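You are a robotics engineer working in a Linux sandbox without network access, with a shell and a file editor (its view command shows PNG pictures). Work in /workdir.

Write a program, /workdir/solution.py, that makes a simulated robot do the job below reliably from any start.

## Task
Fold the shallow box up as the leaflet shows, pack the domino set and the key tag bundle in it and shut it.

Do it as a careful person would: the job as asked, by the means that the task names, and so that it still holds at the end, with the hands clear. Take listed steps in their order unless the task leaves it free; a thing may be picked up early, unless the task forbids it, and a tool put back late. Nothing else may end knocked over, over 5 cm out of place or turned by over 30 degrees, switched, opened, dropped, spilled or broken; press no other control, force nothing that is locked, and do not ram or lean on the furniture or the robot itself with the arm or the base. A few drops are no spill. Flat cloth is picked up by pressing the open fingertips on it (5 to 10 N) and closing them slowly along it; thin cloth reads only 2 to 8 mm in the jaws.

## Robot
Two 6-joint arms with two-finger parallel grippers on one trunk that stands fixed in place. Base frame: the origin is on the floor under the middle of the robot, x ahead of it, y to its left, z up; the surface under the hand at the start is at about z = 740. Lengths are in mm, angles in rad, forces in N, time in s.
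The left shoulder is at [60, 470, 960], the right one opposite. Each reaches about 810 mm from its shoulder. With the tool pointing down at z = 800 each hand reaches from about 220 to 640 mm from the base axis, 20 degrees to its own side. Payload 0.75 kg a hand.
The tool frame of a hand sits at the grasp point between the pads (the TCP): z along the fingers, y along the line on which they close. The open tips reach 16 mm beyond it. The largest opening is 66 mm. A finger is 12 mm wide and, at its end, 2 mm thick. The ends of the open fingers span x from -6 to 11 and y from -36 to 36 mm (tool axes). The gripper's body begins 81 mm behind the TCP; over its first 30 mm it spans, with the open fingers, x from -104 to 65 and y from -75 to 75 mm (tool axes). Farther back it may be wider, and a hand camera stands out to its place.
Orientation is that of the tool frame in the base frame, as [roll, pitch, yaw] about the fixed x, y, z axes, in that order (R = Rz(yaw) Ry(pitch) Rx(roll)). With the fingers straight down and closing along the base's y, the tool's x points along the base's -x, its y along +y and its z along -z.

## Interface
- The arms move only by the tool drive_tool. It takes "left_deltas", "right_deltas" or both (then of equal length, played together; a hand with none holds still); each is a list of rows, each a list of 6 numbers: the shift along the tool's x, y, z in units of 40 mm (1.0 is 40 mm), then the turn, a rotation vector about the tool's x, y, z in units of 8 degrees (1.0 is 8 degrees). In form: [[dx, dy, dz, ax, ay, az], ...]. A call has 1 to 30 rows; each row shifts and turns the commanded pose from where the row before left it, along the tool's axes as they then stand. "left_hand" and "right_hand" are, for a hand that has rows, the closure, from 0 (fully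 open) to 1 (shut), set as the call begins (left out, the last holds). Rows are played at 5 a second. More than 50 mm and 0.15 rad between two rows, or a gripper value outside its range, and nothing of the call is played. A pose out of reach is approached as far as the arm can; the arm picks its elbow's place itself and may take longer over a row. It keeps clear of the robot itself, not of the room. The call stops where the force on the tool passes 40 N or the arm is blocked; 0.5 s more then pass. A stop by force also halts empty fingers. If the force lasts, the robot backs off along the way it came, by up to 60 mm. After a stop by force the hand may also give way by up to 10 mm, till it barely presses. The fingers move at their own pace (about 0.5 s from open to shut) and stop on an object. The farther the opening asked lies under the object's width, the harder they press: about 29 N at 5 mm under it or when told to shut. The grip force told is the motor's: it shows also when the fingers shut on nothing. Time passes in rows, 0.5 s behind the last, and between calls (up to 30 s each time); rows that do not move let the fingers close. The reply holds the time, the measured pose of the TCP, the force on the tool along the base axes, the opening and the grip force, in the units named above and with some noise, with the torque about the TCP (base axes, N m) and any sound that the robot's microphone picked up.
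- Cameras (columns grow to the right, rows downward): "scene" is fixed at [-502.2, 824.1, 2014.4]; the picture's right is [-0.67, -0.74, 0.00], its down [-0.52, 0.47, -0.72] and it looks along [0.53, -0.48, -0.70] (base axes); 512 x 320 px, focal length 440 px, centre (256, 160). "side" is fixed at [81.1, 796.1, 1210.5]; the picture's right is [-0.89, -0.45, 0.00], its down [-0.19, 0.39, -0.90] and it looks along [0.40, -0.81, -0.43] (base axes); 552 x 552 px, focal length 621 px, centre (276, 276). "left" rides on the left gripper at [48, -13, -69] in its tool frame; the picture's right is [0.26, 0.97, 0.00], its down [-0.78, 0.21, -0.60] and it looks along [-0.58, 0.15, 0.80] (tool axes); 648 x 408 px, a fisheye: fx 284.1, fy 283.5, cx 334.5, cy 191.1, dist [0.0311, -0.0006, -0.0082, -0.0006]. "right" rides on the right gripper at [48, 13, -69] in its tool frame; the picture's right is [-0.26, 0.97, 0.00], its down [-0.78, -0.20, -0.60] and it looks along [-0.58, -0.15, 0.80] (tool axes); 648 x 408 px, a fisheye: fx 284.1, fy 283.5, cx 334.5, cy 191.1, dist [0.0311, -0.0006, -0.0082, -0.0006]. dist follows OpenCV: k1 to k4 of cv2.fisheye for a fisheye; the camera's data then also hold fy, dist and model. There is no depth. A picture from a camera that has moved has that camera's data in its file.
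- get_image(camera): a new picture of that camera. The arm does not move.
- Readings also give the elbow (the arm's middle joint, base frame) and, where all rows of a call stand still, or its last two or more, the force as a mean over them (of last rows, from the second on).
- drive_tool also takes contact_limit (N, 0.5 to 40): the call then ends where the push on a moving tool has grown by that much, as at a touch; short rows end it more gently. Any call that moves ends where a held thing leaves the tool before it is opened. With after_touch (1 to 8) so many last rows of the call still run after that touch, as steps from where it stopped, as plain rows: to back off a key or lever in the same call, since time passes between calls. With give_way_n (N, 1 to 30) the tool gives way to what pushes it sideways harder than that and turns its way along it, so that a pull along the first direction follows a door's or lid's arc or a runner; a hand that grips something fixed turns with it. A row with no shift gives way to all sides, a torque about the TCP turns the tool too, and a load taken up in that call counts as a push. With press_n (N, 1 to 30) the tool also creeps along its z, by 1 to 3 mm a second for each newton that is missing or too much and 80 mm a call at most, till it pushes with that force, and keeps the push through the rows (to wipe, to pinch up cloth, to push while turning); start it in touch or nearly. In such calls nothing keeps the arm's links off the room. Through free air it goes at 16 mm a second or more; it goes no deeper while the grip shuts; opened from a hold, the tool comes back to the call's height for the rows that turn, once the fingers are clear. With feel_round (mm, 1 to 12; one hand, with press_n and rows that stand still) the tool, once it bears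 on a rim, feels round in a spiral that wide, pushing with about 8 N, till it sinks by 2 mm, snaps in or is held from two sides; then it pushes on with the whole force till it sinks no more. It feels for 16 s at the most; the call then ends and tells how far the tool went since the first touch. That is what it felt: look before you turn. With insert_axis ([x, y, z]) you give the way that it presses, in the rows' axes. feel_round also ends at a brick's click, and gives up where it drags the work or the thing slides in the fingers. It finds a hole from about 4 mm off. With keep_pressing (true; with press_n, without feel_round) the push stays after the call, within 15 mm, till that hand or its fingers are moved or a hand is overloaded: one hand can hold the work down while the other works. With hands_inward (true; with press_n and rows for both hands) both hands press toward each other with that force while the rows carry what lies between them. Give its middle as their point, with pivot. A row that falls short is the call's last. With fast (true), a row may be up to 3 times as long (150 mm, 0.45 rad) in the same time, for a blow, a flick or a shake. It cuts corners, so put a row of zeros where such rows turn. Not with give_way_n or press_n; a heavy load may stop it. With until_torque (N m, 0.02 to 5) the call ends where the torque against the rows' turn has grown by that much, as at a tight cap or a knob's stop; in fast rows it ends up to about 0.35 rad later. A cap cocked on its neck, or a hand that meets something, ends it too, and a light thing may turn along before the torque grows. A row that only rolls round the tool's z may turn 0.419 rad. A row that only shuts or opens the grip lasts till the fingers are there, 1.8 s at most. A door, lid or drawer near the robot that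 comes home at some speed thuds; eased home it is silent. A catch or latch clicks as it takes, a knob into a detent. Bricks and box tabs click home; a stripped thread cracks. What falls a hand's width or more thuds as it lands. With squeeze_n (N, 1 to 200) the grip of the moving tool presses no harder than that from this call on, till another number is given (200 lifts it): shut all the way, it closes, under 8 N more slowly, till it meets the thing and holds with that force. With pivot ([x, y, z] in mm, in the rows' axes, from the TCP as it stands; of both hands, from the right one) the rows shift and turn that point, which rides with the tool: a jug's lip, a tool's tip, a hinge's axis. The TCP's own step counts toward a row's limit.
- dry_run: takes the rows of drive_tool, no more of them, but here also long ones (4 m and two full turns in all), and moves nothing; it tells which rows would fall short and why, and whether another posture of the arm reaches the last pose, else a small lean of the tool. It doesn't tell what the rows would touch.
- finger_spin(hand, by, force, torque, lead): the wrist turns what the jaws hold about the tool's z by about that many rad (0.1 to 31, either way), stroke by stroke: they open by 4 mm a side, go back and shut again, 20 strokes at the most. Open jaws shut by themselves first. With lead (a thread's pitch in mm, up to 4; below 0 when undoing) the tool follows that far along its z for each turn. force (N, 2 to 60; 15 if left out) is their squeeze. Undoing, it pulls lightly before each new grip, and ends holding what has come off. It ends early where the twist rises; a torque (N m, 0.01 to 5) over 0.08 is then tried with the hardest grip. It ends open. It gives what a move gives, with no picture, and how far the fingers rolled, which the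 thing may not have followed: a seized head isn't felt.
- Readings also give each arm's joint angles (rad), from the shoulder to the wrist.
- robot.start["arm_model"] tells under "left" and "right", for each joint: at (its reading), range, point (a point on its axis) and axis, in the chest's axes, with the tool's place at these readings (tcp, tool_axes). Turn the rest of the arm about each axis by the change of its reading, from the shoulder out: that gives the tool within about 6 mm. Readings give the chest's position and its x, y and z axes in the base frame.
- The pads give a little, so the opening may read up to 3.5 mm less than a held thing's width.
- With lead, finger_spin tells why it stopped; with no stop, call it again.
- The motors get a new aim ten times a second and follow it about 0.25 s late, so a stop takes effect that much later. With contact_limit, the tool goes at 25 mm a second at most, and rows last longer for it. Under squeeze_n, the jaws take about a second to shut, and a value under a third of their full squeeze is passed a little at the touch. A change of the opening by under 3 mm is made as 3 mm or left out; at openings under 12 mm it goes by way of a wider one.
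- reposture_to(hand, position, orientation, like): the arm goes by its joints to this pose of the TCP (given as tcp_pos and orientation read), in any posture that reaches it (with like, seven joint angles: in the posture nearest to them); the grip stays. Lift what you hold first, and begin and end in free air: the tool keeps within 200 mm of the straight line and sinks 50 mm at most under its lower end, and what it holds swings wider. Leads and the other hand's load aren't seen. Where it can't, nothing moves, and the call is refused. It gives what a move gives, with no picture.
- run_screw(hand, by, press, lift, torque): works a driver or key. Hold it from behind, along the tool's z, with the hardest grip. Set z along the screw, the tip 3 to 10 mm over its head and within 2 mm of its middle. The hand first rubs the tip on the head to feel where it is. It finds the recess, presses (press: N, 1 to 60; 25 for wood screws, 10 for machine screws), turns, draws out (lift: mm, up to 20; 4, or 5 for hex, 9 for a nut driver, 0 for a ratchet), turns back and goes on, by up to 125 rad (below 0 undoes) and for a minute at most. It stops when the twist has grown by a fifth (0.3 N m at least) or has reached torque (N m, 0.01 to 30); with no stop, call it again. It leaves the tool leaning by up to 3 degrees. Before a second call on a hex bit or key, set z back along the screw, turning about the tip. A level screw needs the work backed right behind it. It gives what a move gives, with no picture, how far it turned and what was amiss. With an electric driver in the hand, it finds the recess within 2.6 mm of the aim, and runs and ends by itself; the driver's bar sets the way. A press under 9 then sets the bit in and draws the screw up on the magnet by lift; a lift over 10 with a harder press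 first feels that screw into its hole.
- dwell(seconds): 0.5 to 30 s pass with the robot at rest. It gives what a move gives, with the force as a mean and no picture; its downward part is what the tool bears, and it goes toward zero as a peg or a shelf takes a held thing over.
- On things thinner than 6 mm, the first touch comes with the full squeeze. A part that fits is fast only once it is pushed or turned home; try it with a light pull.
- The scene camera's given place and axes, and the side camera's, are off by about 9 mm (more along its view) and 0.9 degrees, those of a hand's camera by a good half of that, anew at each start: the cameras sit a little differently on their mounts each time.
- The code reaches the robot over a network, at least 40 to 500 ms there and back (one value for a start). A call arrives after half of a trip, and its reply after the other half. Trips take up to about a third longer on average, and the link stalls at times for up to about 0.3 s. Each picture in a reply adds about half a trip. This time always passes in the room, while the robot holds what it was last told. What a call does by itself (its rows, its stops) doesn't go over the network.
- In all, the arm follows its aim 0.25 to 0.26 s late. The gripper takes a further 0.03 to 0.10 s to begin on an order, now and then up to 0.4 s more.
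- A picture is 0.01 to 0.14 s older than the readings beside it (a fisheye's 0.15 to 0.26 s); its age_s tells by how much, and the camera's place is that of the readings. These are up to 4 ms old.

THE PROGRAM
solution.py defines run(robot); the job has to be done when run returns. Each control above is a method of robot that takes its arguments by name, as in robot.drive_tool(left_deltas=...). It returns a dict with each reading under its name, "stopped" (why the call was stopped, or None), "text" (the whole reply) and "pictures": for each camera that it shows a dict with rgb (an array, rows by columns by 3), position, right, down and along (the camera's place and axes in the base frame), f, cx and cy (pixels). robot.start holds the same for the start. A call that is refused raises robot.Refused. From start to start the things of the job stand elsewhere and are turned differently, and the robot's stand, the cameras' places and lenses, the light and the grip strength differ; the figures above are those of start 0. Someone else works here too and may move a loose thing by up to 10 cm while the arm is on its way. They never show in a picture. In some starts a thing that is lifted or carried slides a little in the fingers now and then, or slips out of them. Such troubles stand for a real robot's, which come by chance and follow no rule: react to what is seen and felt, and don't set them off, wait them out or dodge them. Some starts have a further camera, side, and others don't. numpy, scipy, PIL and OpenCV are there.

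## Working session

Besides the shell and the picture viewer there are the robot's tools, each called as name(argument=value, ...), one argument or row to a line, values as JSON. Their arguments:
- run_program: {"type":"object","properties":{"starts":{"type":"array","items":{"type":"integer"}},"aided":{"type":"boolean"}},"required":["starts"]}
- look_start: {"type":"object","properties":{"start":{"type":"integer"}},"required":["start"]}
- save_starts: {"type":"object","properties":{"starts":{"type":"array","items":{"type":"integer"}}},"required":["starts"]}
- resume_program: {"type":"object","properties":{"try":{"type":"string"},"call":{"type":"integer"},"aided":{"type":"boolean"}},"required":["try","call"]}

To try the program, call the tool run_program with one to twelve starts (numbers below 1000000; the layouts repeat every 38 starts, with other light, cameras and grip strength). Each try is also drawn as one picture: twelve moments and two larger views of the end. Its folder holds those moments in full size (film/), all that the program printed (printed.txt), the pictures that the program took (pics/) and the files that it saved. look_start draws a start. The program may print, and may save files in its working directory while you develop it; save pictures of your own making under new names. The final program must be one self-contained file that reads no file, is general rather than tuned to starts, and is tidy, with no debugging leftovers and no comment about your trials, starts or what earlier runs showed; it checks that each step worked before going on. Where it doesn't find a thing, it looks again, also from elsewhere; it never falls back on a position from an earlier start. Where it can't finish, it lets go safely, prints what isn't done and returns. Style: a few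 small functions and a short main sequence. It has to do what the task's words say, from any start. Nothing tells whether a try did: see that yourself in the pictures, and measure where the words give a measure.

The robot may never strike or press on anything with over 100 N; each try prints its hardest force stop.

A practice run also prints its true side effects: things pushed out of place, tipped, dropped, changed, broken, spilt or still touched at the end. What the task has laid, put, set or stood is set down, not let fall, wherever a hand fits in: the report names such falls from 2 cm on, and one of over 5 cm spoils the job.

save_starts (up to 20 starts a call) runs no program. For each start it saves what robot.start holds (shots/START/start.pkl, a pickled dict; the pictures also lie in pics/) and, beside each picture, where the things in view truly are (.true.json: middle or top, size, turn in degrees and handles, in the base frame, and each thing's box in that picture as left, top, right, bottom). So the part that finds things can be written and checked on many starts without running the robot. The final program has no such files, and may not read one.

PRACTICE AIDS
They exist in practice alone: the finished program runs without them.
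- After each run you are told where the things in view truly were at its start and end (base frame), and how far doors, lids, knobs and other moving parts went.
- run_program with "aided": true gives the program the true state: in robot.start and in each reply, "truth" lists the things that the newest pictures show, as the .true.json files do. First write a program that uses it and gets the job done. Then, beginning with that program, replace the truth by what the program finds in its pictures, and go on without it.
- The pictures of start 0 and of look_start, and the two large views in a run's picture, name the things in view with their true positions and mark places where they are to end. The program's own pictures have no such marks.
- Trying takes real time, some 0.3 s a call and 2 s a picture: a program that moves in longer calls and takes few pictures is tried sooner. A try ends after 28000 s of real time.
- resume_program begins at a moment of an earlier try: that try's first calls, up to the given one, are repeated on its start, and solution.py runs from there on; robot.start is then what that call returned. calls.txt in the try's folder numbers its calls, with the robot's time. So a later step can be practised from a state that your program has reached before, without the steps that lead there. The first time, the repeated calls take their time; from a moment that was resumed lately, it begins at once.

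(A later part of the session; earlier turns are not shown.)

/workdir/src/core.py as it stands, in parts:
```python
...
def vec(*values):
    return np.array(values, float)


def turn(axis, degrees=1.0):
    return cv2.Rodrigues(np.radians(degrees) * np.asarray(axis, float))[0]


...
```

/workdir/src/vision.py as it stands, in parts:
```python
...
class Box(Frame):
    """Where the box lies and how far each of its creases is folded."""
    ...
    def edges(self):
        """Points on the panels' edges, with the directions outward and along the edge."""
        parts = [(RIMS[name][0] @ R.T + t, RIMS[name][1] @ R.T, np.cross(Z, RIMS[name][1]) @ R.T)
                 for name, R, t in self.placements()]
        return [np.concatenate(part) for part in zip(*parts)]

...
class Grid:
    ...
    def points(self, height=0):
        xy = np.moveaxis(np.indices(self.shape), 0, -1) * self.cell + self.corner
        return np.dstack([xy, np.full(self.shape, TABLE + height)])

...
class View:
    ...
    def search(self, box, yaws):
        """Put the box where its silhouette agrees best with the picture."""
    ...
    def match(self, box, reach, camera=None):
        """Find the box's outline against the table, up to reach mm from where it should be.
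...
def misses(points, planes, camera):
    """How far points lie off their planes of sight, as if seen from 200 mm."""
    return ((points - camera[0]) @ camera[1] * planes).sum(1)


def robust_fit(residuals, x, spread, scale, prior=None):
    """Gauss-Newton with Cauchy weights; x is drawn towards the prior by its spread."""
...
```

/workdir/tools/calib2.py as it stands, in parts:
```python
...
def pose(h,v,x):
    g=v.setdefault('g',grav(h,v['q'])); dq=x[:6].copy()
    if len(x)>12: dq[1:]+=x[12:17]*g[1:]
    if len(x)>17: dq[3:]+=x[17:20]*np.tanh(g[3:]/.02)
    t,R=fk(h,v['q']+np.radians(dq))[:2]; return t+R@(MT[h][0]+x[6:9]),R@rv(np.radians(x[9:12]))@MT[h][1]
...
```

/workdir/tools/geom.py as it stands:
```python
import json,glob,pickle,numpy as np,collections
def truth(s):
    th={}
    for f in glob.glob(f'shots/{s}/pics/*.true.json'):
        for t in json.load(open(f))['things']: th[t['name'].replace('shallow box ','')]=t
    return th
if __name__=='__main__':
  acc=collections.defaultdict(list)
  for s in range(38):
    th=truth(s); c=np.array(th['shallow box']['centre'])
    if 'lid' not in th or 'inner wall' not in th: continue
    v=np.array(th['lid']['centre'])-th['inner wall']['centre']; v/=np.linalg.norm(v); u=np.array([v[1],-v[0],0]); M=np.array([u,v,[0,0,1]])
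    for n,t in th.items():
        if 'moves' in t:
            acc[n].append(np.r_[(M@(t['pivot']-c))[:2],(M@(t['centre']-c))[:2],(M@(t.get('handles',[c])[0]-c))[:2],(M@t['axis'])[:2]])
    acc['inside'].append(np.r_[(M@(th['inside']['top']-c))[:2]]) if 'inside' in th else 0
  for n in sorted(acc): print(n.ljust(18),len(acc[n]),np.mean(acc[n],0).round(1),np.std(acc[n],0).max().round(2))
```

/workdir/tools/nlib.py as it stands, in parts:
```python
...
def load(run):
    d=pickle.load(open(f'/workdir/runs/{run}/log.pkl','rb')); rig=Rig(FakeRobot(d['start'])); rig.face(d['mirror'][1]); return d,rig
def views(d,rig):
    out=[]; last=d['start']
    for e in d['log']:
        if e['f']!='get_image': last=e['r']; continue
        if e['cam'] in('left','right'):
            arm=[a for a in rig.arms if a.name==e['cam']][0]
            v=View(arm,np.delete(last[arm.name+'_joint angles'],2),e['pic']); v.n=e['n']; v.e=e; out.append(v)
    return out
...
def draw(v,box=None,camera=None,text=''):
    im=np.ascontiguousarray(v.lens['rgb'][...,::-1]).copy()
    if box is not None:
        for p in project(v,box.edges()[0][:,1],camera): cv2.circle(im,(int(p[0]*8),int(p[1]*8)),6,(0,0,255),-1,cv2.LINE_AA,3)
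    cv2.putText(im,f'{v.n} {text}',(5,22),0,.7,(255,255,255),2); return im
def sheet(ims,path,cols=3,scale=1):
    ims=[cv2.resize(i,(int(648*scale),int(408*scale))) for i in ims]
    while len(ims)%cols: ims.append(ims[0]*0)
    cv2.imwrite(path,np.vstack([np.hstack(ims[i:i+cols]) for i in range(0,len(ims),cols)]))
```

View /workdir/v/058_start12.png

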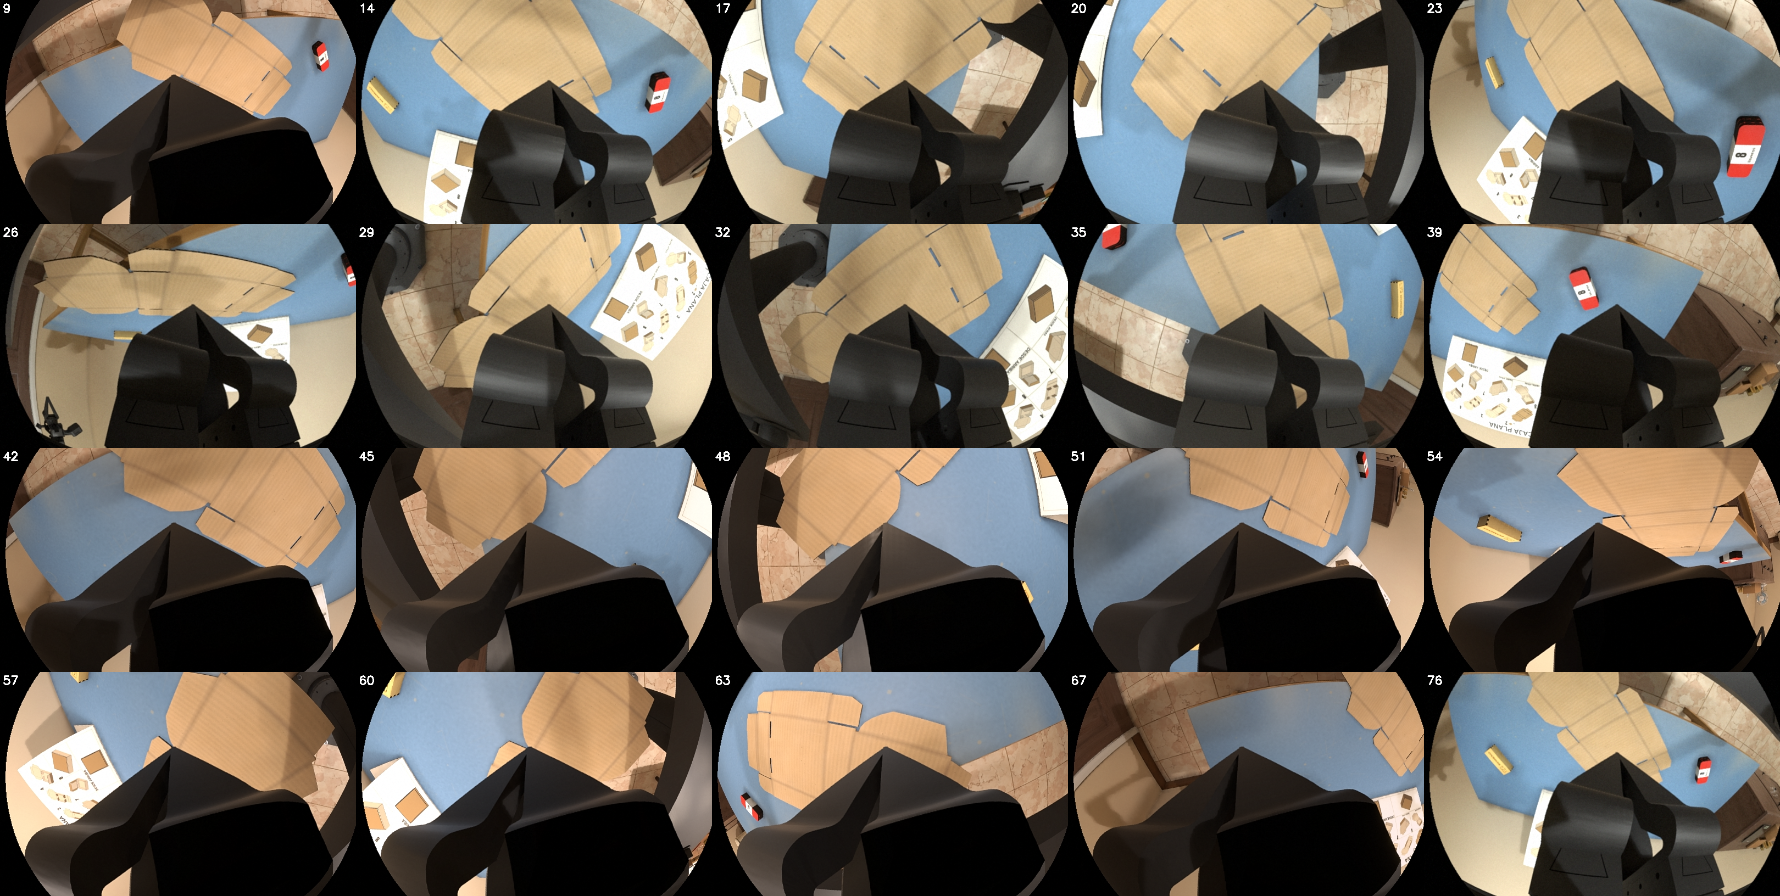

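View /workdir/v/058_start30.png

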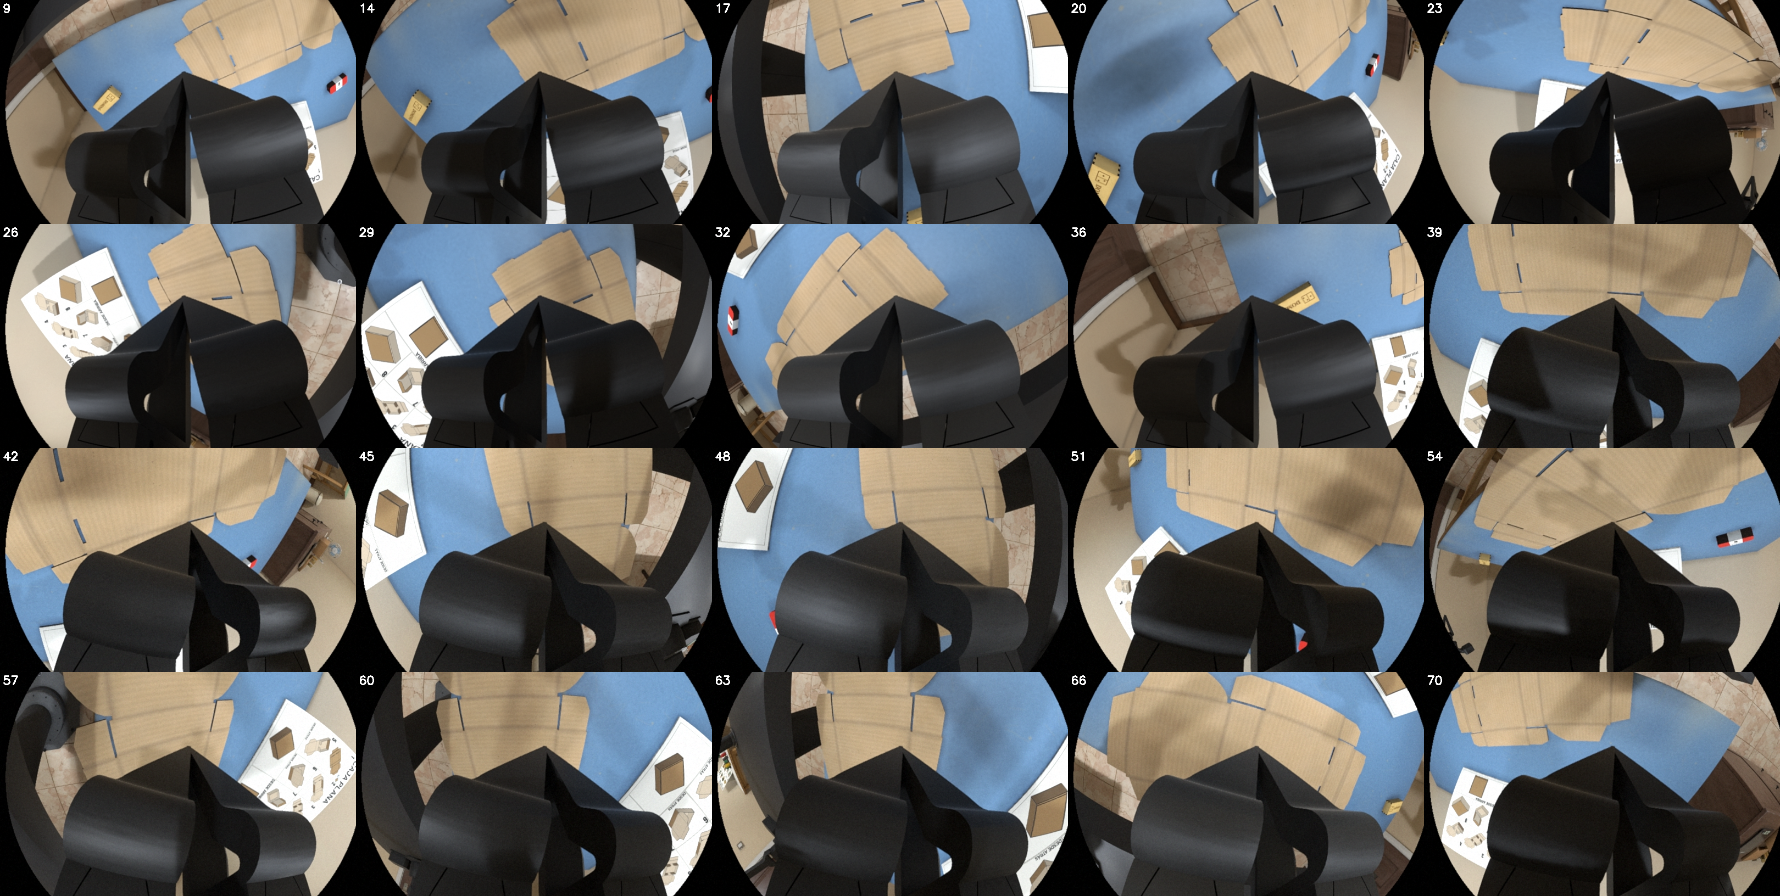

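```bash
cd /workdir; cat > /tmp/a.py <<'EOF'
exec(open('/workdir/tools/nlib.py').read())
sys.path.insert(0,'/workdir/tools')
import geom
def align2(view, box):
    box, x = Box(*box.pose), np.zeros(6)
    view.search(box, box.pose[2] + np.arange(-12, 13, 3))
    points, (eye, axes) = box.edges()[0], view.camera
    def camera(x):
        return eye + x[:3], turn(x[3:]) @ axes
    for reach in (20, 12, 8, 5, 3, 3):
        index, planes, share = view.match(box, reach, camera(x))
        x = robust_fit(lambda x: misses(points[index], planes, camera(x)), x, vec(30, 30, 10, 5, 5, 5), reach / 4, 0 * x)
    return box,camera(x),share,len(planes),x
for run,s in (('058_start12',12),('058_start30',30)):
    d,rig=load(run); vs=views(d,rig); t=[t for t in geom.truth(s) if t['name']=='shallow box'][0] if isinstance(geom.truth(s),list) else geom.truth(s)['shallow box']
    m=rig.mirror[1]; box=Box(t['centre'][0],t['centre'][1]*m,t['yaw'] if m>0 else (180-t['yaw']+180)%360-180); print(run,box.pose); ims=[]
    for v in vs[:20]:
        b,cam,share,n,x=align2(v,box); print(v.n,v.arm.name,b.pose,round(share,2),n,x); ims.append(draw(v,b,cam,f'{share:.2f} {n}'))
    sheet(ims,f'/workdir/v/{run}.png',5,.55)
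EOF
python /tmp/a.py
```

```text
058_start12 [455. -91.  41.]
9 right [456. -68.  44.] 1.0 152 [ 0.81  8.41 -4.21 -1.22  0.26  1.18]
14 left [ 444. -104.   41.] 1.0 155 [-22.01   2.06  -0.04  -1.37  -5.36   1.19]
17 left [420. -84.  38.] 1.0 93 [-20.34  19.84   6.84  -0.87  -2.58  -2.61]
20 left [452. -80.  38.] 1.0 93 [-11.69  19.27  -0.21  -3.21  -1.48  -1.11]
23 left [452. -52.  32.] 1.0 118 [-21.65  39.99  -1.85  -2.67  -1.44  -3.77]
26 left [ 472. -136.   41.] 1.0 206 [-13.83 -27.33  -1.74   1.44  -1.09   4.89]
29 left [ 416. -144.   41.] 1.0 72 [-19.22  -2.35   0.06  -0.51  -1.02   0.97]
32 left [428. -76.  32.] 1.0 91 [-31.61   9.53   3.41   1.68  -2.94  -4.87]
35 left [ 464. -132.   44.] 1.0 133 [ -1.29 -33.31   9.88   1.45  -5.72   5.99]
39 left [436. -60.  35.] 0.94 131 [-20.99  21.67   0.25  -0.86  -1.05  -1.63]
42 right [456. -76.  44.] 0.98 208 [-4.88  8.54 -6.82 -1.52 -0.02  1.31]
45 right [464. -92.  44.] 1.0 66 [-6.27  4.11 -2.72 -1.54 -1.27  0.7 ]
48 right [520. 420.  29.] 0.92 11 [-1.28  4.16 -0.14  0.45  0.23  0.08]
51 right [428. -60.  44.] 1.0 215 [-39.18  18.79  -7.67  -1.45  -1.63   2.52]
54 right [456. -84.  41.] 1.0 141 [ 8.47  0.67 -3.57 -0.3   0.27 -1.21]
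57 right [604. 452.  38.] 0.45 18 [-1.15  6.99 -0.14  0.84  0.33  1.11]
60 right [472. -80.  44.] 1.0 54 [-0.68 -4.22 -1.03  0.04  0.86  1.34]
63 right [ 480. -100.   41.] 1.0 223 [ 19.06 -10.89 -10.11  -0.09   1.12  -1.39]
67 right [456. -72.  44.] 1.0 130 [-20.39  12.34  -2.38  -1.36   0.33   1.29]
76 left [ 428. -100.   44.] 1.0 162 [-39.94  -0.97   2.32  -0.49  -5.01   1.77]
058_start30 [379. 109.  14.]
9 right [348. 128.  14.] 1.0 165 [-28.31  26.56  -0.28  -2.81  -3.03  -1.75]
14 right [364. 124.  14.] 1.0 108 [-12.81  19.18  -2.17  -2.93  -2.55  -0.99]
17 right [388. 124.  14.] 1.0 91 [-0.67 16.19 -8.95 -2.7  -0.61  1.08]
20 right [392. 164.   8.] 0.97 91 [ 2.34 10.44 -2.55 -0.26  1.65 -1.6 ]
23 right [340.  92.  14.] 1.0 203 [-41.3  -11.31  -0.98   0.25  -3.11   1.9 ]
26 right [352.  96.  14.] 1.0 94 [-27.33  -5.98   3.07   0.36  -2.85   1.52]
29 right [364. 116.  14.] 1.0 100 [-12.42  10.92  -0.22  -1.8   -2.03  -0.41]
32 right [368. 112.  14.] 1.0 172 [-14.17  11.59   2.68  -1.55  -2.24   0.09]
36 right [388. 160.  11.] 1.0 61 [ 6.85 16.91 -0.65 -0.7   0.7  -0.29]
39 left [364. 140.  11.] 1.0 174 [-12.15  30.39  -3.98  -3.39  -1.45  -1.74]
42 left [404. 180.  17.] 0.83 101 [13.36 61.02  0.27 -3.85 -1.64  2.25]
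45 left [788. -12.   5.] 0.0 0 [0. 0. 0. 0. 0. 0.]
48 left [796. -44.   8.] 0.0 0 [0. 0. 0. 0. 0. 0.]
51 left [352. 120.  11.] 1.0 163 [-11.94  12.56  -4.88  -0.93  -1.82   0.33]
54 left [412. 112.   8.] 1.0 170 [41.02 18.44 -4.32 -1.54  2.64 -5.43]
57 left [432. -20.   8.] 0.74 54 [-10.3   -5.95   0.87  -0.89  -1.22  -1.57]
60 left [840.  12.  14.] 0.0 0 [0. 0. 0. 0. 0. 0.]
63 left [420.  -8.  14.] 0.82 40 [ -8.78 -10.1   -3.56   1.35  -1.75  -0.75]
66 left [376. 136.  14.] 1.0 177 [-12.23  26.76  -5.14  -3.12  -0.54   0.79]
70 left [348. 128.  11.] 1.0 202 [-13.37  21.    -3.77  -2.74  -1.89  -2.06]
```

```bash
cd /workdir
cat > /tmp/a.py <<'EOF'
import sys,numpy as np
sys.path.insert(0,'/workdir/tools')
import geom
T=geom.truth(0); print(type(T), list(T)[:20] if isinstance(T,dict) else [t['name'] for t in T])
for s in range(38):
    T=geom.truth(s); T=T if isinstance(T,dict) else {t['name']:t for t in T}
    o=f"{s:2d} box {T['shallow box']['centre'][0]:.0f},{T['shallow box']['centre'][1]:.0f},{T['shallow box']['yaw']:.0f}"
    for n in ('domino set','key tag bundle'):
        if n not in T: o+=' | ?'; continue
        t=T[n]; x,y=t['centre'][:2]; d=np.array([x-60,y-470*np.sign(y)]); rel=(t['yaw']-np.degrees(np.arctan2(d[1],d[0]))+90)%180-90
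        o+=f" | {x:.0f},{y:.0f},{(t['yaw']+90)%180-90:.0f} d{np.hypot(*d):.0f}"+(f" rel{rel:.0f}" if np.hypot(*d)>575 else '')
    print(o, [n for n in T if not n.startswith('shallow') and n not in('domino set','key tag bundle','leaflet')] or '')
EOF
python /tmp/a.py
```

```text
<class 'dict'> ['shallow box', 'domino set', 'inside', 'key tag bundle', 'left front ear', 'front wall', 'wall top', 'inner wall', 'left side', 'right front ear', 'left back ear', 'right side', 'back wall', 'left lid wing', 'lid', 'right back ear']
 0 box 425,19,-1 | 440,-317,16 d410 | 505,373,-17 d455 ['inside', 'left front ear', 'front wall', 'wall top', 'inner wall', 'left side', 'right front ear', 'left back ear', 'right side', 'back wall', 'left lid wing', 'lid', 'right back ear']
 1 box 442,-202,9 | 521,-442,25 d462 | 576,280,-81 d550 ['inside', 'inner wall', 'wall top', 'left lid wing', 'front wall', 'lid flap', 'left front ear', 'lid', 'right lid wing', 'right front ear', 'left back ear', 'back wall', 'left side']
 2 box 380,-26,-8 | 491,-379,-58 d441 | 554,394,36 d500 ['inside', 'left back ear', 'left lid wing', 'left front ear', 'back wall', 'lid', 'left side', 'front wall', 'wall top', 'inner wall', 'right back ear', 'right lid wing', 'lid flap']
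 3 box 431,-98,-1 | 525,-395,-78 d471 | 453,314,-81 d423 ['inside', 'left back ear', 'left lid wing', 'inner wall', 'wall top', 'back wall', 'lid', 'front wall', 'left front ear', 'right front ear', 'left side', 'lid flap', 'right lid wing']
 4 box 449,-52,30 | 594,-366,17 d544 | 475,363,69 d429 ['inside', 'right lid wing', 'lid', 'lid flap', 'back wall', 'right back ear', 'left lid wing', 'left side', 'left front ear', 'left back ear', 'front wall', 'right side', 'wall top']
 5 box 452,-153,15 | 411,-473,34 d351 | 492,309,12 d461 ['inside', 'left front ear', 'front wall', 'wall top', 'inner wall', 'left side', 'left lid wing', 'right front ear', 'left back ear', 'lid', 'right side', 'back wall', 'lid flap']
 6 box 488,-3,8 | 556,-305,-32 d523 | 474,393,-45 d421 ['inside', 'left front ear', 'left side', 'left lid wing', 'left back ear', 'front wall', 'wall top', 'lid', 'inner wall', 'back wall', 'lid flap', 'right lid wing', 'right front ear']
 7 box 368,-83,-13 | 639,-301,-30 d603 rel-46 | 349,271,25 d351 ['inside', 'inner wall', 'wall top', 'front wall', 'left back ear', 'right front ear', 'left lid wing', 'left front ear', 'back wall', 'lid', 'left side', 'right side', 'lid flap']
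 8 box 400,-129,21 | 395,-466,86 d335 | 574,262,-58 d554 ['inside', 'lid', 'back wall', 'right lid wing', 'left lid wing', 'right back ear', 'lid flap', 'left back ear', 'right side', 'left side', 'inner wall', 'left front ear', 'wall top']
 9 box 395,96,-148 | 441,-310,6 d413 | 579,340,68 d535 ['inside', 'right back ear', 'right lid wing', 'front wall', 'right side', 'wall top', 'back wall', 'left front ear', 'inner wall', 'lid', 'left side', 'right front ear', 'left back ear']
10 box 455,-137,3 | 467,-433,61 d409 | 423,266,46 d416 ['inside', 'left lid wing', 'left back ear', 'inner wall', 'lid', 'wall top', 'left front ear', 'front wall', 'back wall', 'lid flap', 'right lid wing', 'left side', 'right front ear']
11 box 467,-125,13 | 363,-465,11 d303 | 425,380,-56 d376 ['inside', 'left front ear', 'front wall', 'wall top', 'inner wall', 'left side', 'left lid wing', 'right front ear', 'lid', 'lid flap', 'right side', 'left back ear', 'back wall']
12 box 455,91,139 | 597,-294,40 d565 | 428,387,30 d377 ['inside', 'lid', 'right front ear', 'left lid wing', 'back wall', 'lid flap', 'right lid wing', 'left back ear', 'right side', 'right back ear', 'front wall', 'wall top', 'inner wall']
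13 box 425,-68,-10 | 697,-288,33 d662 rel17 | 586,337,-77 d543 ['inside']
14 box 438,-26,-21 | 394,-369,-66 d349 | 452,333,-66 d415 ['inside', 'left back ear', 'left side', 'inner wall', 'wall top', 'left front ear', 'back wall', 'front wall', 'left lid wing', 'lid', 'right front ear', 'right back ear', 'right side']
15 box 434,-73,18 | 462,-355,-48 d418 | 643,391,-2 d588 rel6 ['inside', 'left side', 'left front ear', 'left back ear', 'front wall', 'wall top', 'inner wall', 'back wall', 'lid', 'left lid wing', 'lid flap', 'right lid wing', 'right side']
16 box 497,-24,9 | 695,-352,-56 d646 rel-67 | 613,325,-62 d572 ['inside', 'left lid wing', 'lid', 'lid flap', 'left back ear', 'back wall', 'right lid wing', 'right back ear', 'left side', 'right side', 'left front ear', 'front wall']
17 box 479,-3,-8 | 410,-356,-51 d368 | 647,209,80 d642 rel-76 ['inside', 'left front ear', 'inner wall', 'wall top', 'front wall', 'left side', 'right front ear', 'left back ear']
18 box 456,-136,1 | 472,-547,40 d419 | 517,247,25 d509 ['inside', 'left lid wing', 'left back ear', 'inner wall', 'wall top', 'front wall', 'left front ear', 'lid', 'left side', 'back wall', 'right front ear', 'lid flap', 'right lid wing']
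19 box 397,-6,35 | 513,-436,-23 d454 | 389,398,42 d337 ['inside', 'back wall', 'lid', 'right back ear', 'right lid wing', 'left front ear', 'left back ear', 'left side', 'left lid wing', 'lid flap', 'right side', 'front wall', 'wall top']
20 box 423,-129,-9 | 558,-440,-44 d499 | 569,273,-5 d546 ['inside', 'left back ear', 'left front ear', 'front wall', 'wall top', 'inner wall', 'left lid wing', 'left side', 'back wall', 'right front ear', 'lid', 'right side', 'lid flap']
21 box 443,13,9 | 374,-394,64 d323 | 349,374,35 d305 ['inside', 'left front ear', 'inner wall', 'wall top', 'left lid wing', 'left back ear', 'front wall', 'lid', 'back wall', 'left side', 'lid flap', 'right front ear', 'right lid wing']
22 box 478,-72,-2 | 548,-389,-63 d495 | 688,360,-40 d638 rel-30 ['inside', 'left front ear', 'front wall', 'wall top', 'inner wall', 'left side', 'right front ear', 'left back ear', 'right side', 'back wall', 'right back ear', 'left lid wing', 'lid']
23 box 399,-88,-22 | 379,-402,82 d326 | 550,273,62 d528 ['inside', 'left back ear', 'left lid wing', 'back wall', 'lid', 'inner wall', 'wall top', 'front wall', 'left side', 'right front ear', 'left front ear', 'lid flap', 'right lid wing']
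24 box 455,21,159 | 456,-409,-28 d401 | 374,296,52 d359 ['inside', 'left lid wing', 'lid flap', 'lid', 'left back ear', 'right lid wing', 'back wall', 'right side', 'right back ear', 'right front ear', 'left side', 'front wall']
25 box 457,-78,11 | 470,-413,39 d414 | 454,333,-27 d417 ['inside', 'left front ear', 'left side', 'wall top', 'front wall', 'inner wall', 'left lid wing', 'left back ear', 'lid', 'back wall', 'lid flap', 'right front ear', 'right side']
26 box 453,-17,-10 | 444,-399,-80 d391 | 577,327,-4 d536 ['inside', 'left back ear', 'left lid wing', 'left side', 'back wall', 'lid', 'left front ear', 'wall top', 'front wall', 'inner wall', 'lid flap', 'right back ear', 'right lid wing']
27 box 467,-60,20 | 580,-374,11 d529 | 419,309,-64 d393 ['inside', 'left side', 'left front ear', 'left lid wing', 'left back ear', 'lid', 'front wall', 'lid flap', 'wall top', 'inner wall', 'back wall', 'right lid wing', 'right side']
28 box 482,-73,1 | 368,-402,-17 d315 | 571,428,-7 d513 ['inside', 'left lid wing', 'left back ear', 'left front ear', 'lid', 'back wall', 'inner wall', 'wall top', 'front wall', 'left side', 'lid flap', 'right lid wing', 'right back ear']
29 box 447,23,-157 | 490,-380,-22 d439 | 575,338,1 d532 ['inside', 'inner wall', 'wall top', 'front wall', 'right front ear', 'left front ear', 'right back ear', 'right lid wing', 'right side', 'left side', 'back wall', 'lid', 'lid flap']
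30 box 379,109,14 | 459,-354,-67 d416 | 595,472,-65 d535 ['inside', 'left front ear', 'inner wall', 'wall top', 'front wall', 'left side', 'right front ear', 'right lid wing', 'right back ear', 'lid', 'back wall', 'right side', 'lid flap']
31 box 502,1,10 | 403,-375,-81 d356 | 520,390,79 d467 ['inside', 'left front ear', 'left side', 'left lid wing', 'left back ear', 'front wall', 'wall top', 'lid', 'inner wall', 'back wall', 'lid flap', 'right lid wing', 'right front ear']
32 box 488,-137,27 | 416,-389,22 d365 | 479,264,-5 d467 ['inside', 'lid flap', 'lid', 'right lid wing', 'left lid wing', 'back wall', 'right back ear', 'left back ear', 'left front ear', 'inner wall', 'wall top', 'front wall', 'right side']
33 box 420,-45,-20 | 469,-489,66 d409 | 629,256,-87 d608 rel-66 ['inside', 'right front ear', 'inner wall', 'wall top', 'front wall', 'left back ear', 'left side', 'back wall', 'left lid wing', 'right side', 'lid', 'left front ear', 'right back ear']
34 box 501,81,150 | 611,-311,71 d573 | 525,450,-66 d465 ['inside', 'right lid wing', 'lid', 'lid flap', 'right back ear', 'right front ear', 'back wall', 'left lid wing', 'inner wall', 'wall top', 'left back ear', 'right side', 'front wall']
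35 box 420,-141,30 | 504,-409,36 d448 | 379,308,-60 d358 ['inside', 'inner wall', 'left front ear', 'wall top', 'lid', 'right lid wing', 'front wall', 'back wall', 'right back ear', 'left lid wing', 'lid flap', 'left back ear', 'left side']
36 box 439,48,-11 | 512,-321,-4 d476 | 430,431,-64 d372 ['inside', 'left front ear', 'inner wall', 'wall top', 'front wall', 'left side', 'right front ear', 'left back ear', 'right side', 'left lid wing', 'back wall', 'lid', 'right back ear']
37 box 476,-74,16 | 609,-389,-34 d555 | 493,322,-53 d458 ['inside', 'left lid wing', 'left back ear', 'lid', 'back wall', 'left side', 'left front ear', 'lid flap', 'right lid wing', 'right back ear', 'front wall', 'wall top', 'inner wall']
```

```bash
cd /workdir; for r in 050 051; do python - <<EOF
s=open('runs/${r}_start0/solution.py').read(); print(s[s.rfind('def run('):])
EOF
cat runs/${r}_start0/printed.txt; done; cat runs/057_start0/printed.txt; cat runs/035_start0/printed.txt | cut -c1-150; cat runs/046_start0/printed.txt | cut -c1-150
```

```text
def run(robot):
    b=Bot(robot); b.resume('048_start0',114); h='right'; L=lambda t:b.look(t,'side',[h])
    try:
        for N in (14,8,5):
            b.go(right=W([0,-78.5,5],F=-3*Z),grip={h:0},squeeze_n=N,hold=6); L(f'N {N}'); print(b.last['right_grip_force'],b.width(h))
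        b.go(right=W([0,-78.5,5]),grip={h:0},squeeze_n=200,hold=4); L('full')
        b.go(**{h:[W([0,-78.5,6]),W([0,-78.5,6]),W([0,-78,100])]},grip={h:40}); L('rest')
    finally: b.save()
if __name__=='__main__': run(None)

116 N 14 r[-1,-77,4] e[-1,1,-1] F[1,2,7] w8 FW90 IW109 LBE-45 LFE90 LLW20 LS90 RBE-45 RFE90 RS90 WT71 box[401,-72,741] -2 0
15.6 8.5
118 N 8 r[-1,-77,4] e[-1,1,-1] F[3,3,7] w9 FW90 IW108 LBE-45 LFE90 LLW20 LS90 RBE-45 RFE90 RS90 WT72 box[401,-72,741] -2 0
8.8 8.8
120 N 5 r[-1,-77,4] e[-1,1,-1] F[1,2,6] w9 FW90 IW106 LBE-45 LFE90 LLW20 LS90 RBE-45 RFE90 RS90 WT74 box[401,-72,741] -2 0
6.1 9.0
122 full r[-1,-77,4] e[-1,1,-1] F[-1,-1,-5] w8 FW90 IW106 LBE-45 LFE90 LLW20 LS90 RBE-45 RFE90 RS90 WT74 box[401,-72,742] -2 0
124 rest r[2,-79,99] e[2,-1,-1] F[0,0,-2] w40 FW90 IW102 LBE-45 LFE90 LLW20 LS90 RBE-45 RFE90 RS90 WT77 box[401,-72,741] -2 0
def run(robot):
    b=Bot(robot); b.resume('050_start0',124); h='right'
    try:
        b.jump(h,W([0,-77,110],ori(0,0,90))); p=A(0,-76.5,53)
        b.go(right=[W(p+8*Z),W(p)],grip={h:0},step=8)
        for F in (6,13,20):
            b.go(right=W(p-F/8*Z,F=-F*Z),hold=2); b.look(f'F{F}','side',[h])
        b.wait(8); b.look('held','side',[h]); b.go(right=[W(p),W(p+70*Z)]); b.look('rest')
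    finally: b.save()
if __name__=='__main__': run(None)

   SOUND 126 heard: click, click
128 F6 r[1,-76,53] e[1,1,1] F[-1,-2,13] w0 FW90 IW94 LBE-45 LFE90 LLW20 LS90 RBE-45 RFE90 RS90 WT85 box[401,-72,741] -2 0
130 F13 r[1,-76,53] e[1,0,2] F[1,1,18] w0 FW90 IW90 LBE-45 LFE90 LLW20 LS90 RBE-45 RFE90 RS90 WT89 box[401,-72,741] -2 0
132 F20 r[1,-76,53] e[1,0,3] F[1,0,26] w0 FW90 IW90 LBE-45 LFE90 LLW20 LS90 RBE-45 RFE90 RS90 WT89 box[401,-72,741] -2 0
134 held r[1,-76,53] e[1,1,3] F[0,0,27] w0 FW90 IW90 LBE-45 LFE90 LLW20 LS90 RBE-45 RFE90 RS90 WT89 box[401,-72,741] -2 0
136 rest FW89 IW90 LBE-45 LFE90 LLW20 LS90 RBE-45 RFE90 RS90 WT89 box[401,-72,741] -2 0
148 rest FW89 IW90 LBE-45 LF17 LLW103 LS90 RBE-45 RLW103 RS90 WT89 box[400,-74,742] -2 0
152 swept l[0,275,32] e[0,-1,0] F[-3,4,1] w0 FW89 IW90 LBE-45 LF111 LLW103 LS90 RBE-45 RLW103 RS90 WT89 box[398,-74,742] -3 0
154 held l[0,273,33] e[0,-3,1] F[-1,2,2] w0 FW89 IW90 LBE-45 LF113 LLW103 LS90 RBE-45 RLW103 RS90 WT89 box[398,-74,742] -3 0
156 rest FW89 IW90 LBE-45 LF66 LLW103 LS90 RBE-45 RLW103 RS90 WT89 box[398,-74,742] -3 0
169 rest FW90 IW91 LBE103 LFE90 LLW103 LS90 RBE103 RLW103 RS89 WT89 box[397,-73,742] -3 0
174 moved FW89 IW91 LBE103 LFE90 LLW103 LS90 RBE103 RLW103 RS89 WT88 box[399,-37,742] 0 0
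179 down r[-1,-24,15] e[-1,0,1] F[-1,0,0] w44 FW89 IW91 LBE103 LFE90 LLW103 LS90 RBE103 RLW103 RS89 WT88 box[399,-37,742] 0 0
187 down l[-1,31,18] e[-1,-3,4] F[0,-1,0] w40 FW89 IW91 LBE103 LFE90 LLW103 LS90 RBE103 RLW103 RS89 WT88 box[399,-37,741] 0 0
191 packed FW89 IW91 LBE103 LF66 LFE90 LLW103 LS90 RBE103 RLW103 WT88 box[399,-37,741] 0 0
197 pinch l[1,294,17] e[1,2,-1] F[-2,3,1] w2 FW90 IW92 LBE103 LF67 LFE90 LLW103 LS90 RBE103 RLW103 RS89 WT88 box[399,-35,741] 0 0
200 lifted l[0,209,168] e[0,0,0] F[-1,2,1] w2 BW39 FW90 IW92 LBE103 LF68 LFE90 LLW103 LS90 RLW103 RS89 WT88 lid13 box[399,-35,742] 0 0
203 rest l[0,287,119] e[0,-1,-1] F[1,1,-2] w30 FW90 IW92 LBE103 LF66 LFE90 LLW103 LS90 RFE90 RLW103 RS89 WT88 box[399,-35,741] 0 0
206 60 l[-1,169,150] e[-1,-1,-1] F[-3,2,0] w0 BW53 FW90 IW92 LBE103 LF66 LFE90 LLW103 LS90 RLW103 RS89 WT89 lid11 box[399,-35,742] 0 0
213 65 l[0,21,84] e[0,-2,4] F[1,-1,2] w0 BW87 FW89 IW92 LBE96 LF36 LFE90 LLW103 LS90 RLW103 RS89 WT88 lid70 box[403,-35,741] 0 0
215 cup l[0,22,82] e[0,-1,2] F[0,0,1] w0 r[0,-86,97] e[0,0,3] F[0,0,1] w58 BW88 FW89 IW92 LBE96 LF42 LFE90 LLW103 LS90 RLW103 RS89 WT88 lid72 box[403,-35,741] 0 0
217 back l[0,86,34] e[0,1,2] F[-2,2,1] w0 r[0,-86,96] e[0,0,2] F[-1,-2,1] w58 BW90 FW89 IW92 LBE96 LF43 LFE90 LLW103 LS90 RLW103 RS89 WT88 lid70 box[403,-36,741] 0 0
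219 push 3.0 l[2,84,33] e[2,0,1] F[-2,5,0] w0 r[5,-68,76] e[5,-7,1] F[-3,-6,2] w59 BW87 FW89 IW92 LBE96 LF99 LFE90 LLW103 LS90 RLW103 RS89 WT88 lid76 box[405,-39,741] 1 0
221 push -1.0 l[1,84,33] e[1,0,1] F[-3,5,0] w0 r[5,-64,75] e[5,-8,0] F[-3,-6,1] w59 BW86 FW89 IW92 LBE94 LF109 LFE90 LLW103 LS90 RLW103 RS89 WT88 lid76 box[405,-40,741] 1 0
223 in l[1,84,32] e[1,0,0] F[-2,3,1] w0 r[5,-65,55] e[5,-7,-1] F[3,0,0] w59 BW87 FW89 IW92 LBE92 LF112 LFE90 LLW103 LS90 RLW103 RS89 WT88 lid83 box[405,-40,741] 1 0
225 free l[1,83,33] e[1,-1,1] F[-1,0,1] w0 r[-1,-39,75] e[-1,1,0] F[2,3,0] w58 BW87 FW89 IW92 LBE92 LF92 LFE90 LLW103 LS90 RLW103 RS89 WT88 lid83 box[403,-43,741] 0 0
227 press r[-2,-45,48] e[-2,-2,-6] F[1,2,11] w59 BW89 FW89 IW92 LBE92 LF87 LFE90 LLW103 LS90 RLW103 RS90 WT88 lid93 box[403,-43,741] 0 0
229 held r[-2,-45,47] e[-2,-3,-6] F[1,2,9] w59 BW89 FW89 IW92 LBE92 LF87 LFE90 LLW103 LS90 RLW103 RS90 WT88 lid93 box[403,-43,741] 0 0
231 rest l[-2,201,149] e[-2,1,-1] F[2,-2,0] w0 BW88 FW89 IW92 LBE92 LF85 LFE90 LLW103 LS90 RLW103 RS90 WT88 lid95 box[403,-44,741] 0 0
233 end l[-3,202,152] e[-3,2,2] F[0,-1,0] w0 BW88 FW89 IW92 LBE92 LF85 LFE90 LLW103 LS90 RLW103 RS90 WT88 lid95 box[403,-44,741] 0 0
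7 dragged box[400,-73,742] -2 0
[-34, -30, -29, -27, 40] -3.0 2.8 2.2 w-L -1.5 7.4 [2.5 -1.7 -0.2] [4 2 7]
   w-L -3.0 8.4
17 rest RS18 box[398,-72,742] -3 0
[38] -4.8 5.2 4.1 w-L 1.9 14.4 [2 -1.1 0.2] [-3 -4 23]
   w-L -3.0 8.4
23 rest LS18 box[401,-74,742] -4 0
[-24, -28, -30, -30, -20, 19] -2.7 2.8 2.2 w-L 6.2 20.4 [-2.2 2.2 -0.4] [-4 -4 22]
   w-L 2.5 7.6
34 rest IW15 LS18 RS18 box[400,-75,742] -4 0
[-25, -20, -19, -22, -21, -22, -17, 37] -2.3 2.6 1.5 w-L -0.1 8.7 [0.3 2.3 -0.9] [7 -3 10]
   w-L -2.2 7.1
47 rest IW15 LS18 RLW18 RS18 box[401,-76,742] -2 0
[35] -5.5 5.0 3.9 w-L 2.2 17.7 [2 2.3 -0.9] [-5 5 25]
   w-L -2.1 8.5
53 rest IW15 LLW20 LS18 RLW18 box[401,-76,742] -2 0
[-28, -25, -25, -27, -26, 32] -3.3 2.7 2.0 w-L 2.2 17.5 [-1.6 1.8 -1.6] [-2 2 22]
   w-L -1.3 8.2
64 rest IW15 LF17 LLW20 LS18 RLW18 RS18 box[401,-75,742] -2 0
100 rest FW52 IW22 LBE-45 LFE87 LLW20 LS90 RBE-45 RFE88 RS90 WT54 box[400,-72,741] -2 0
103 wall r[1,-83,43] e[1,0,1] F[-3,-7,3] w66 FW90 IW22 LBE-45 LFE91 LLW20 LS90 RBE-45 RFE91 RS90 WT54 box[400,-72,741] -2 0
107 w 41 r[0,-82,38] e[0,1,0] F[-2,-3,3] w41 FW90 IW27 LBE-45 LFE90 LLW20 LS90 RBE-45 RFE90 RS90 WT75 box[401,-71,741] -1 0
109 w 37 r[0,-81,36] e[0,2,0] F[-1,-4,2] w38 FW90 IW31 LBE-45 LFE90 LLW20 LS90 RBE-45 RFE90 RS90 WT89 box[401,-71,741] -1 0
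111 w 30 r[1,-81,30] e[1,2,2] F[-1,-2,6] w30 FW90 IW39 LBE-45 LFE90 LLW20 LS90 RBE-45 RFE90 RS90 WT96 box[401,-71,741] -1 0
113 w 21 r[2,-81,26] e[2,2,4] F[0,-1,8] w22 FW90 IW56 LBE-45 LFE90 LLW20 LS90 RBE-45 RFE90 RS90 WT98 box[401,-71,741] -1 0
115 w 13 r[3,-79,26] e[3,4,7] F[1,-3,15] w18 FW89 IW63 LBE-45 LFE90 LLW20 LS90 RBE-45 RFE90 RS90 WT96 box[401,-71,741] -1 0
117 pinch r[3,-74,25] e[3,5,6] F[1,4,1] w18 FW89 IW67 LBE-45 LFE90 LLW20 LS90 RBE-45 RFE90 RS90 WT94 box[401,-71,741] -1 0
119 rest r[2,-78,99] e[2,0,-1] F[0,0,-1] w40 FW52 IW33 LBE-45 LFE87 LLW20 LS90 RBE-45 RFE88 RS90 WT56 box[401,-71,741] -1 0
```

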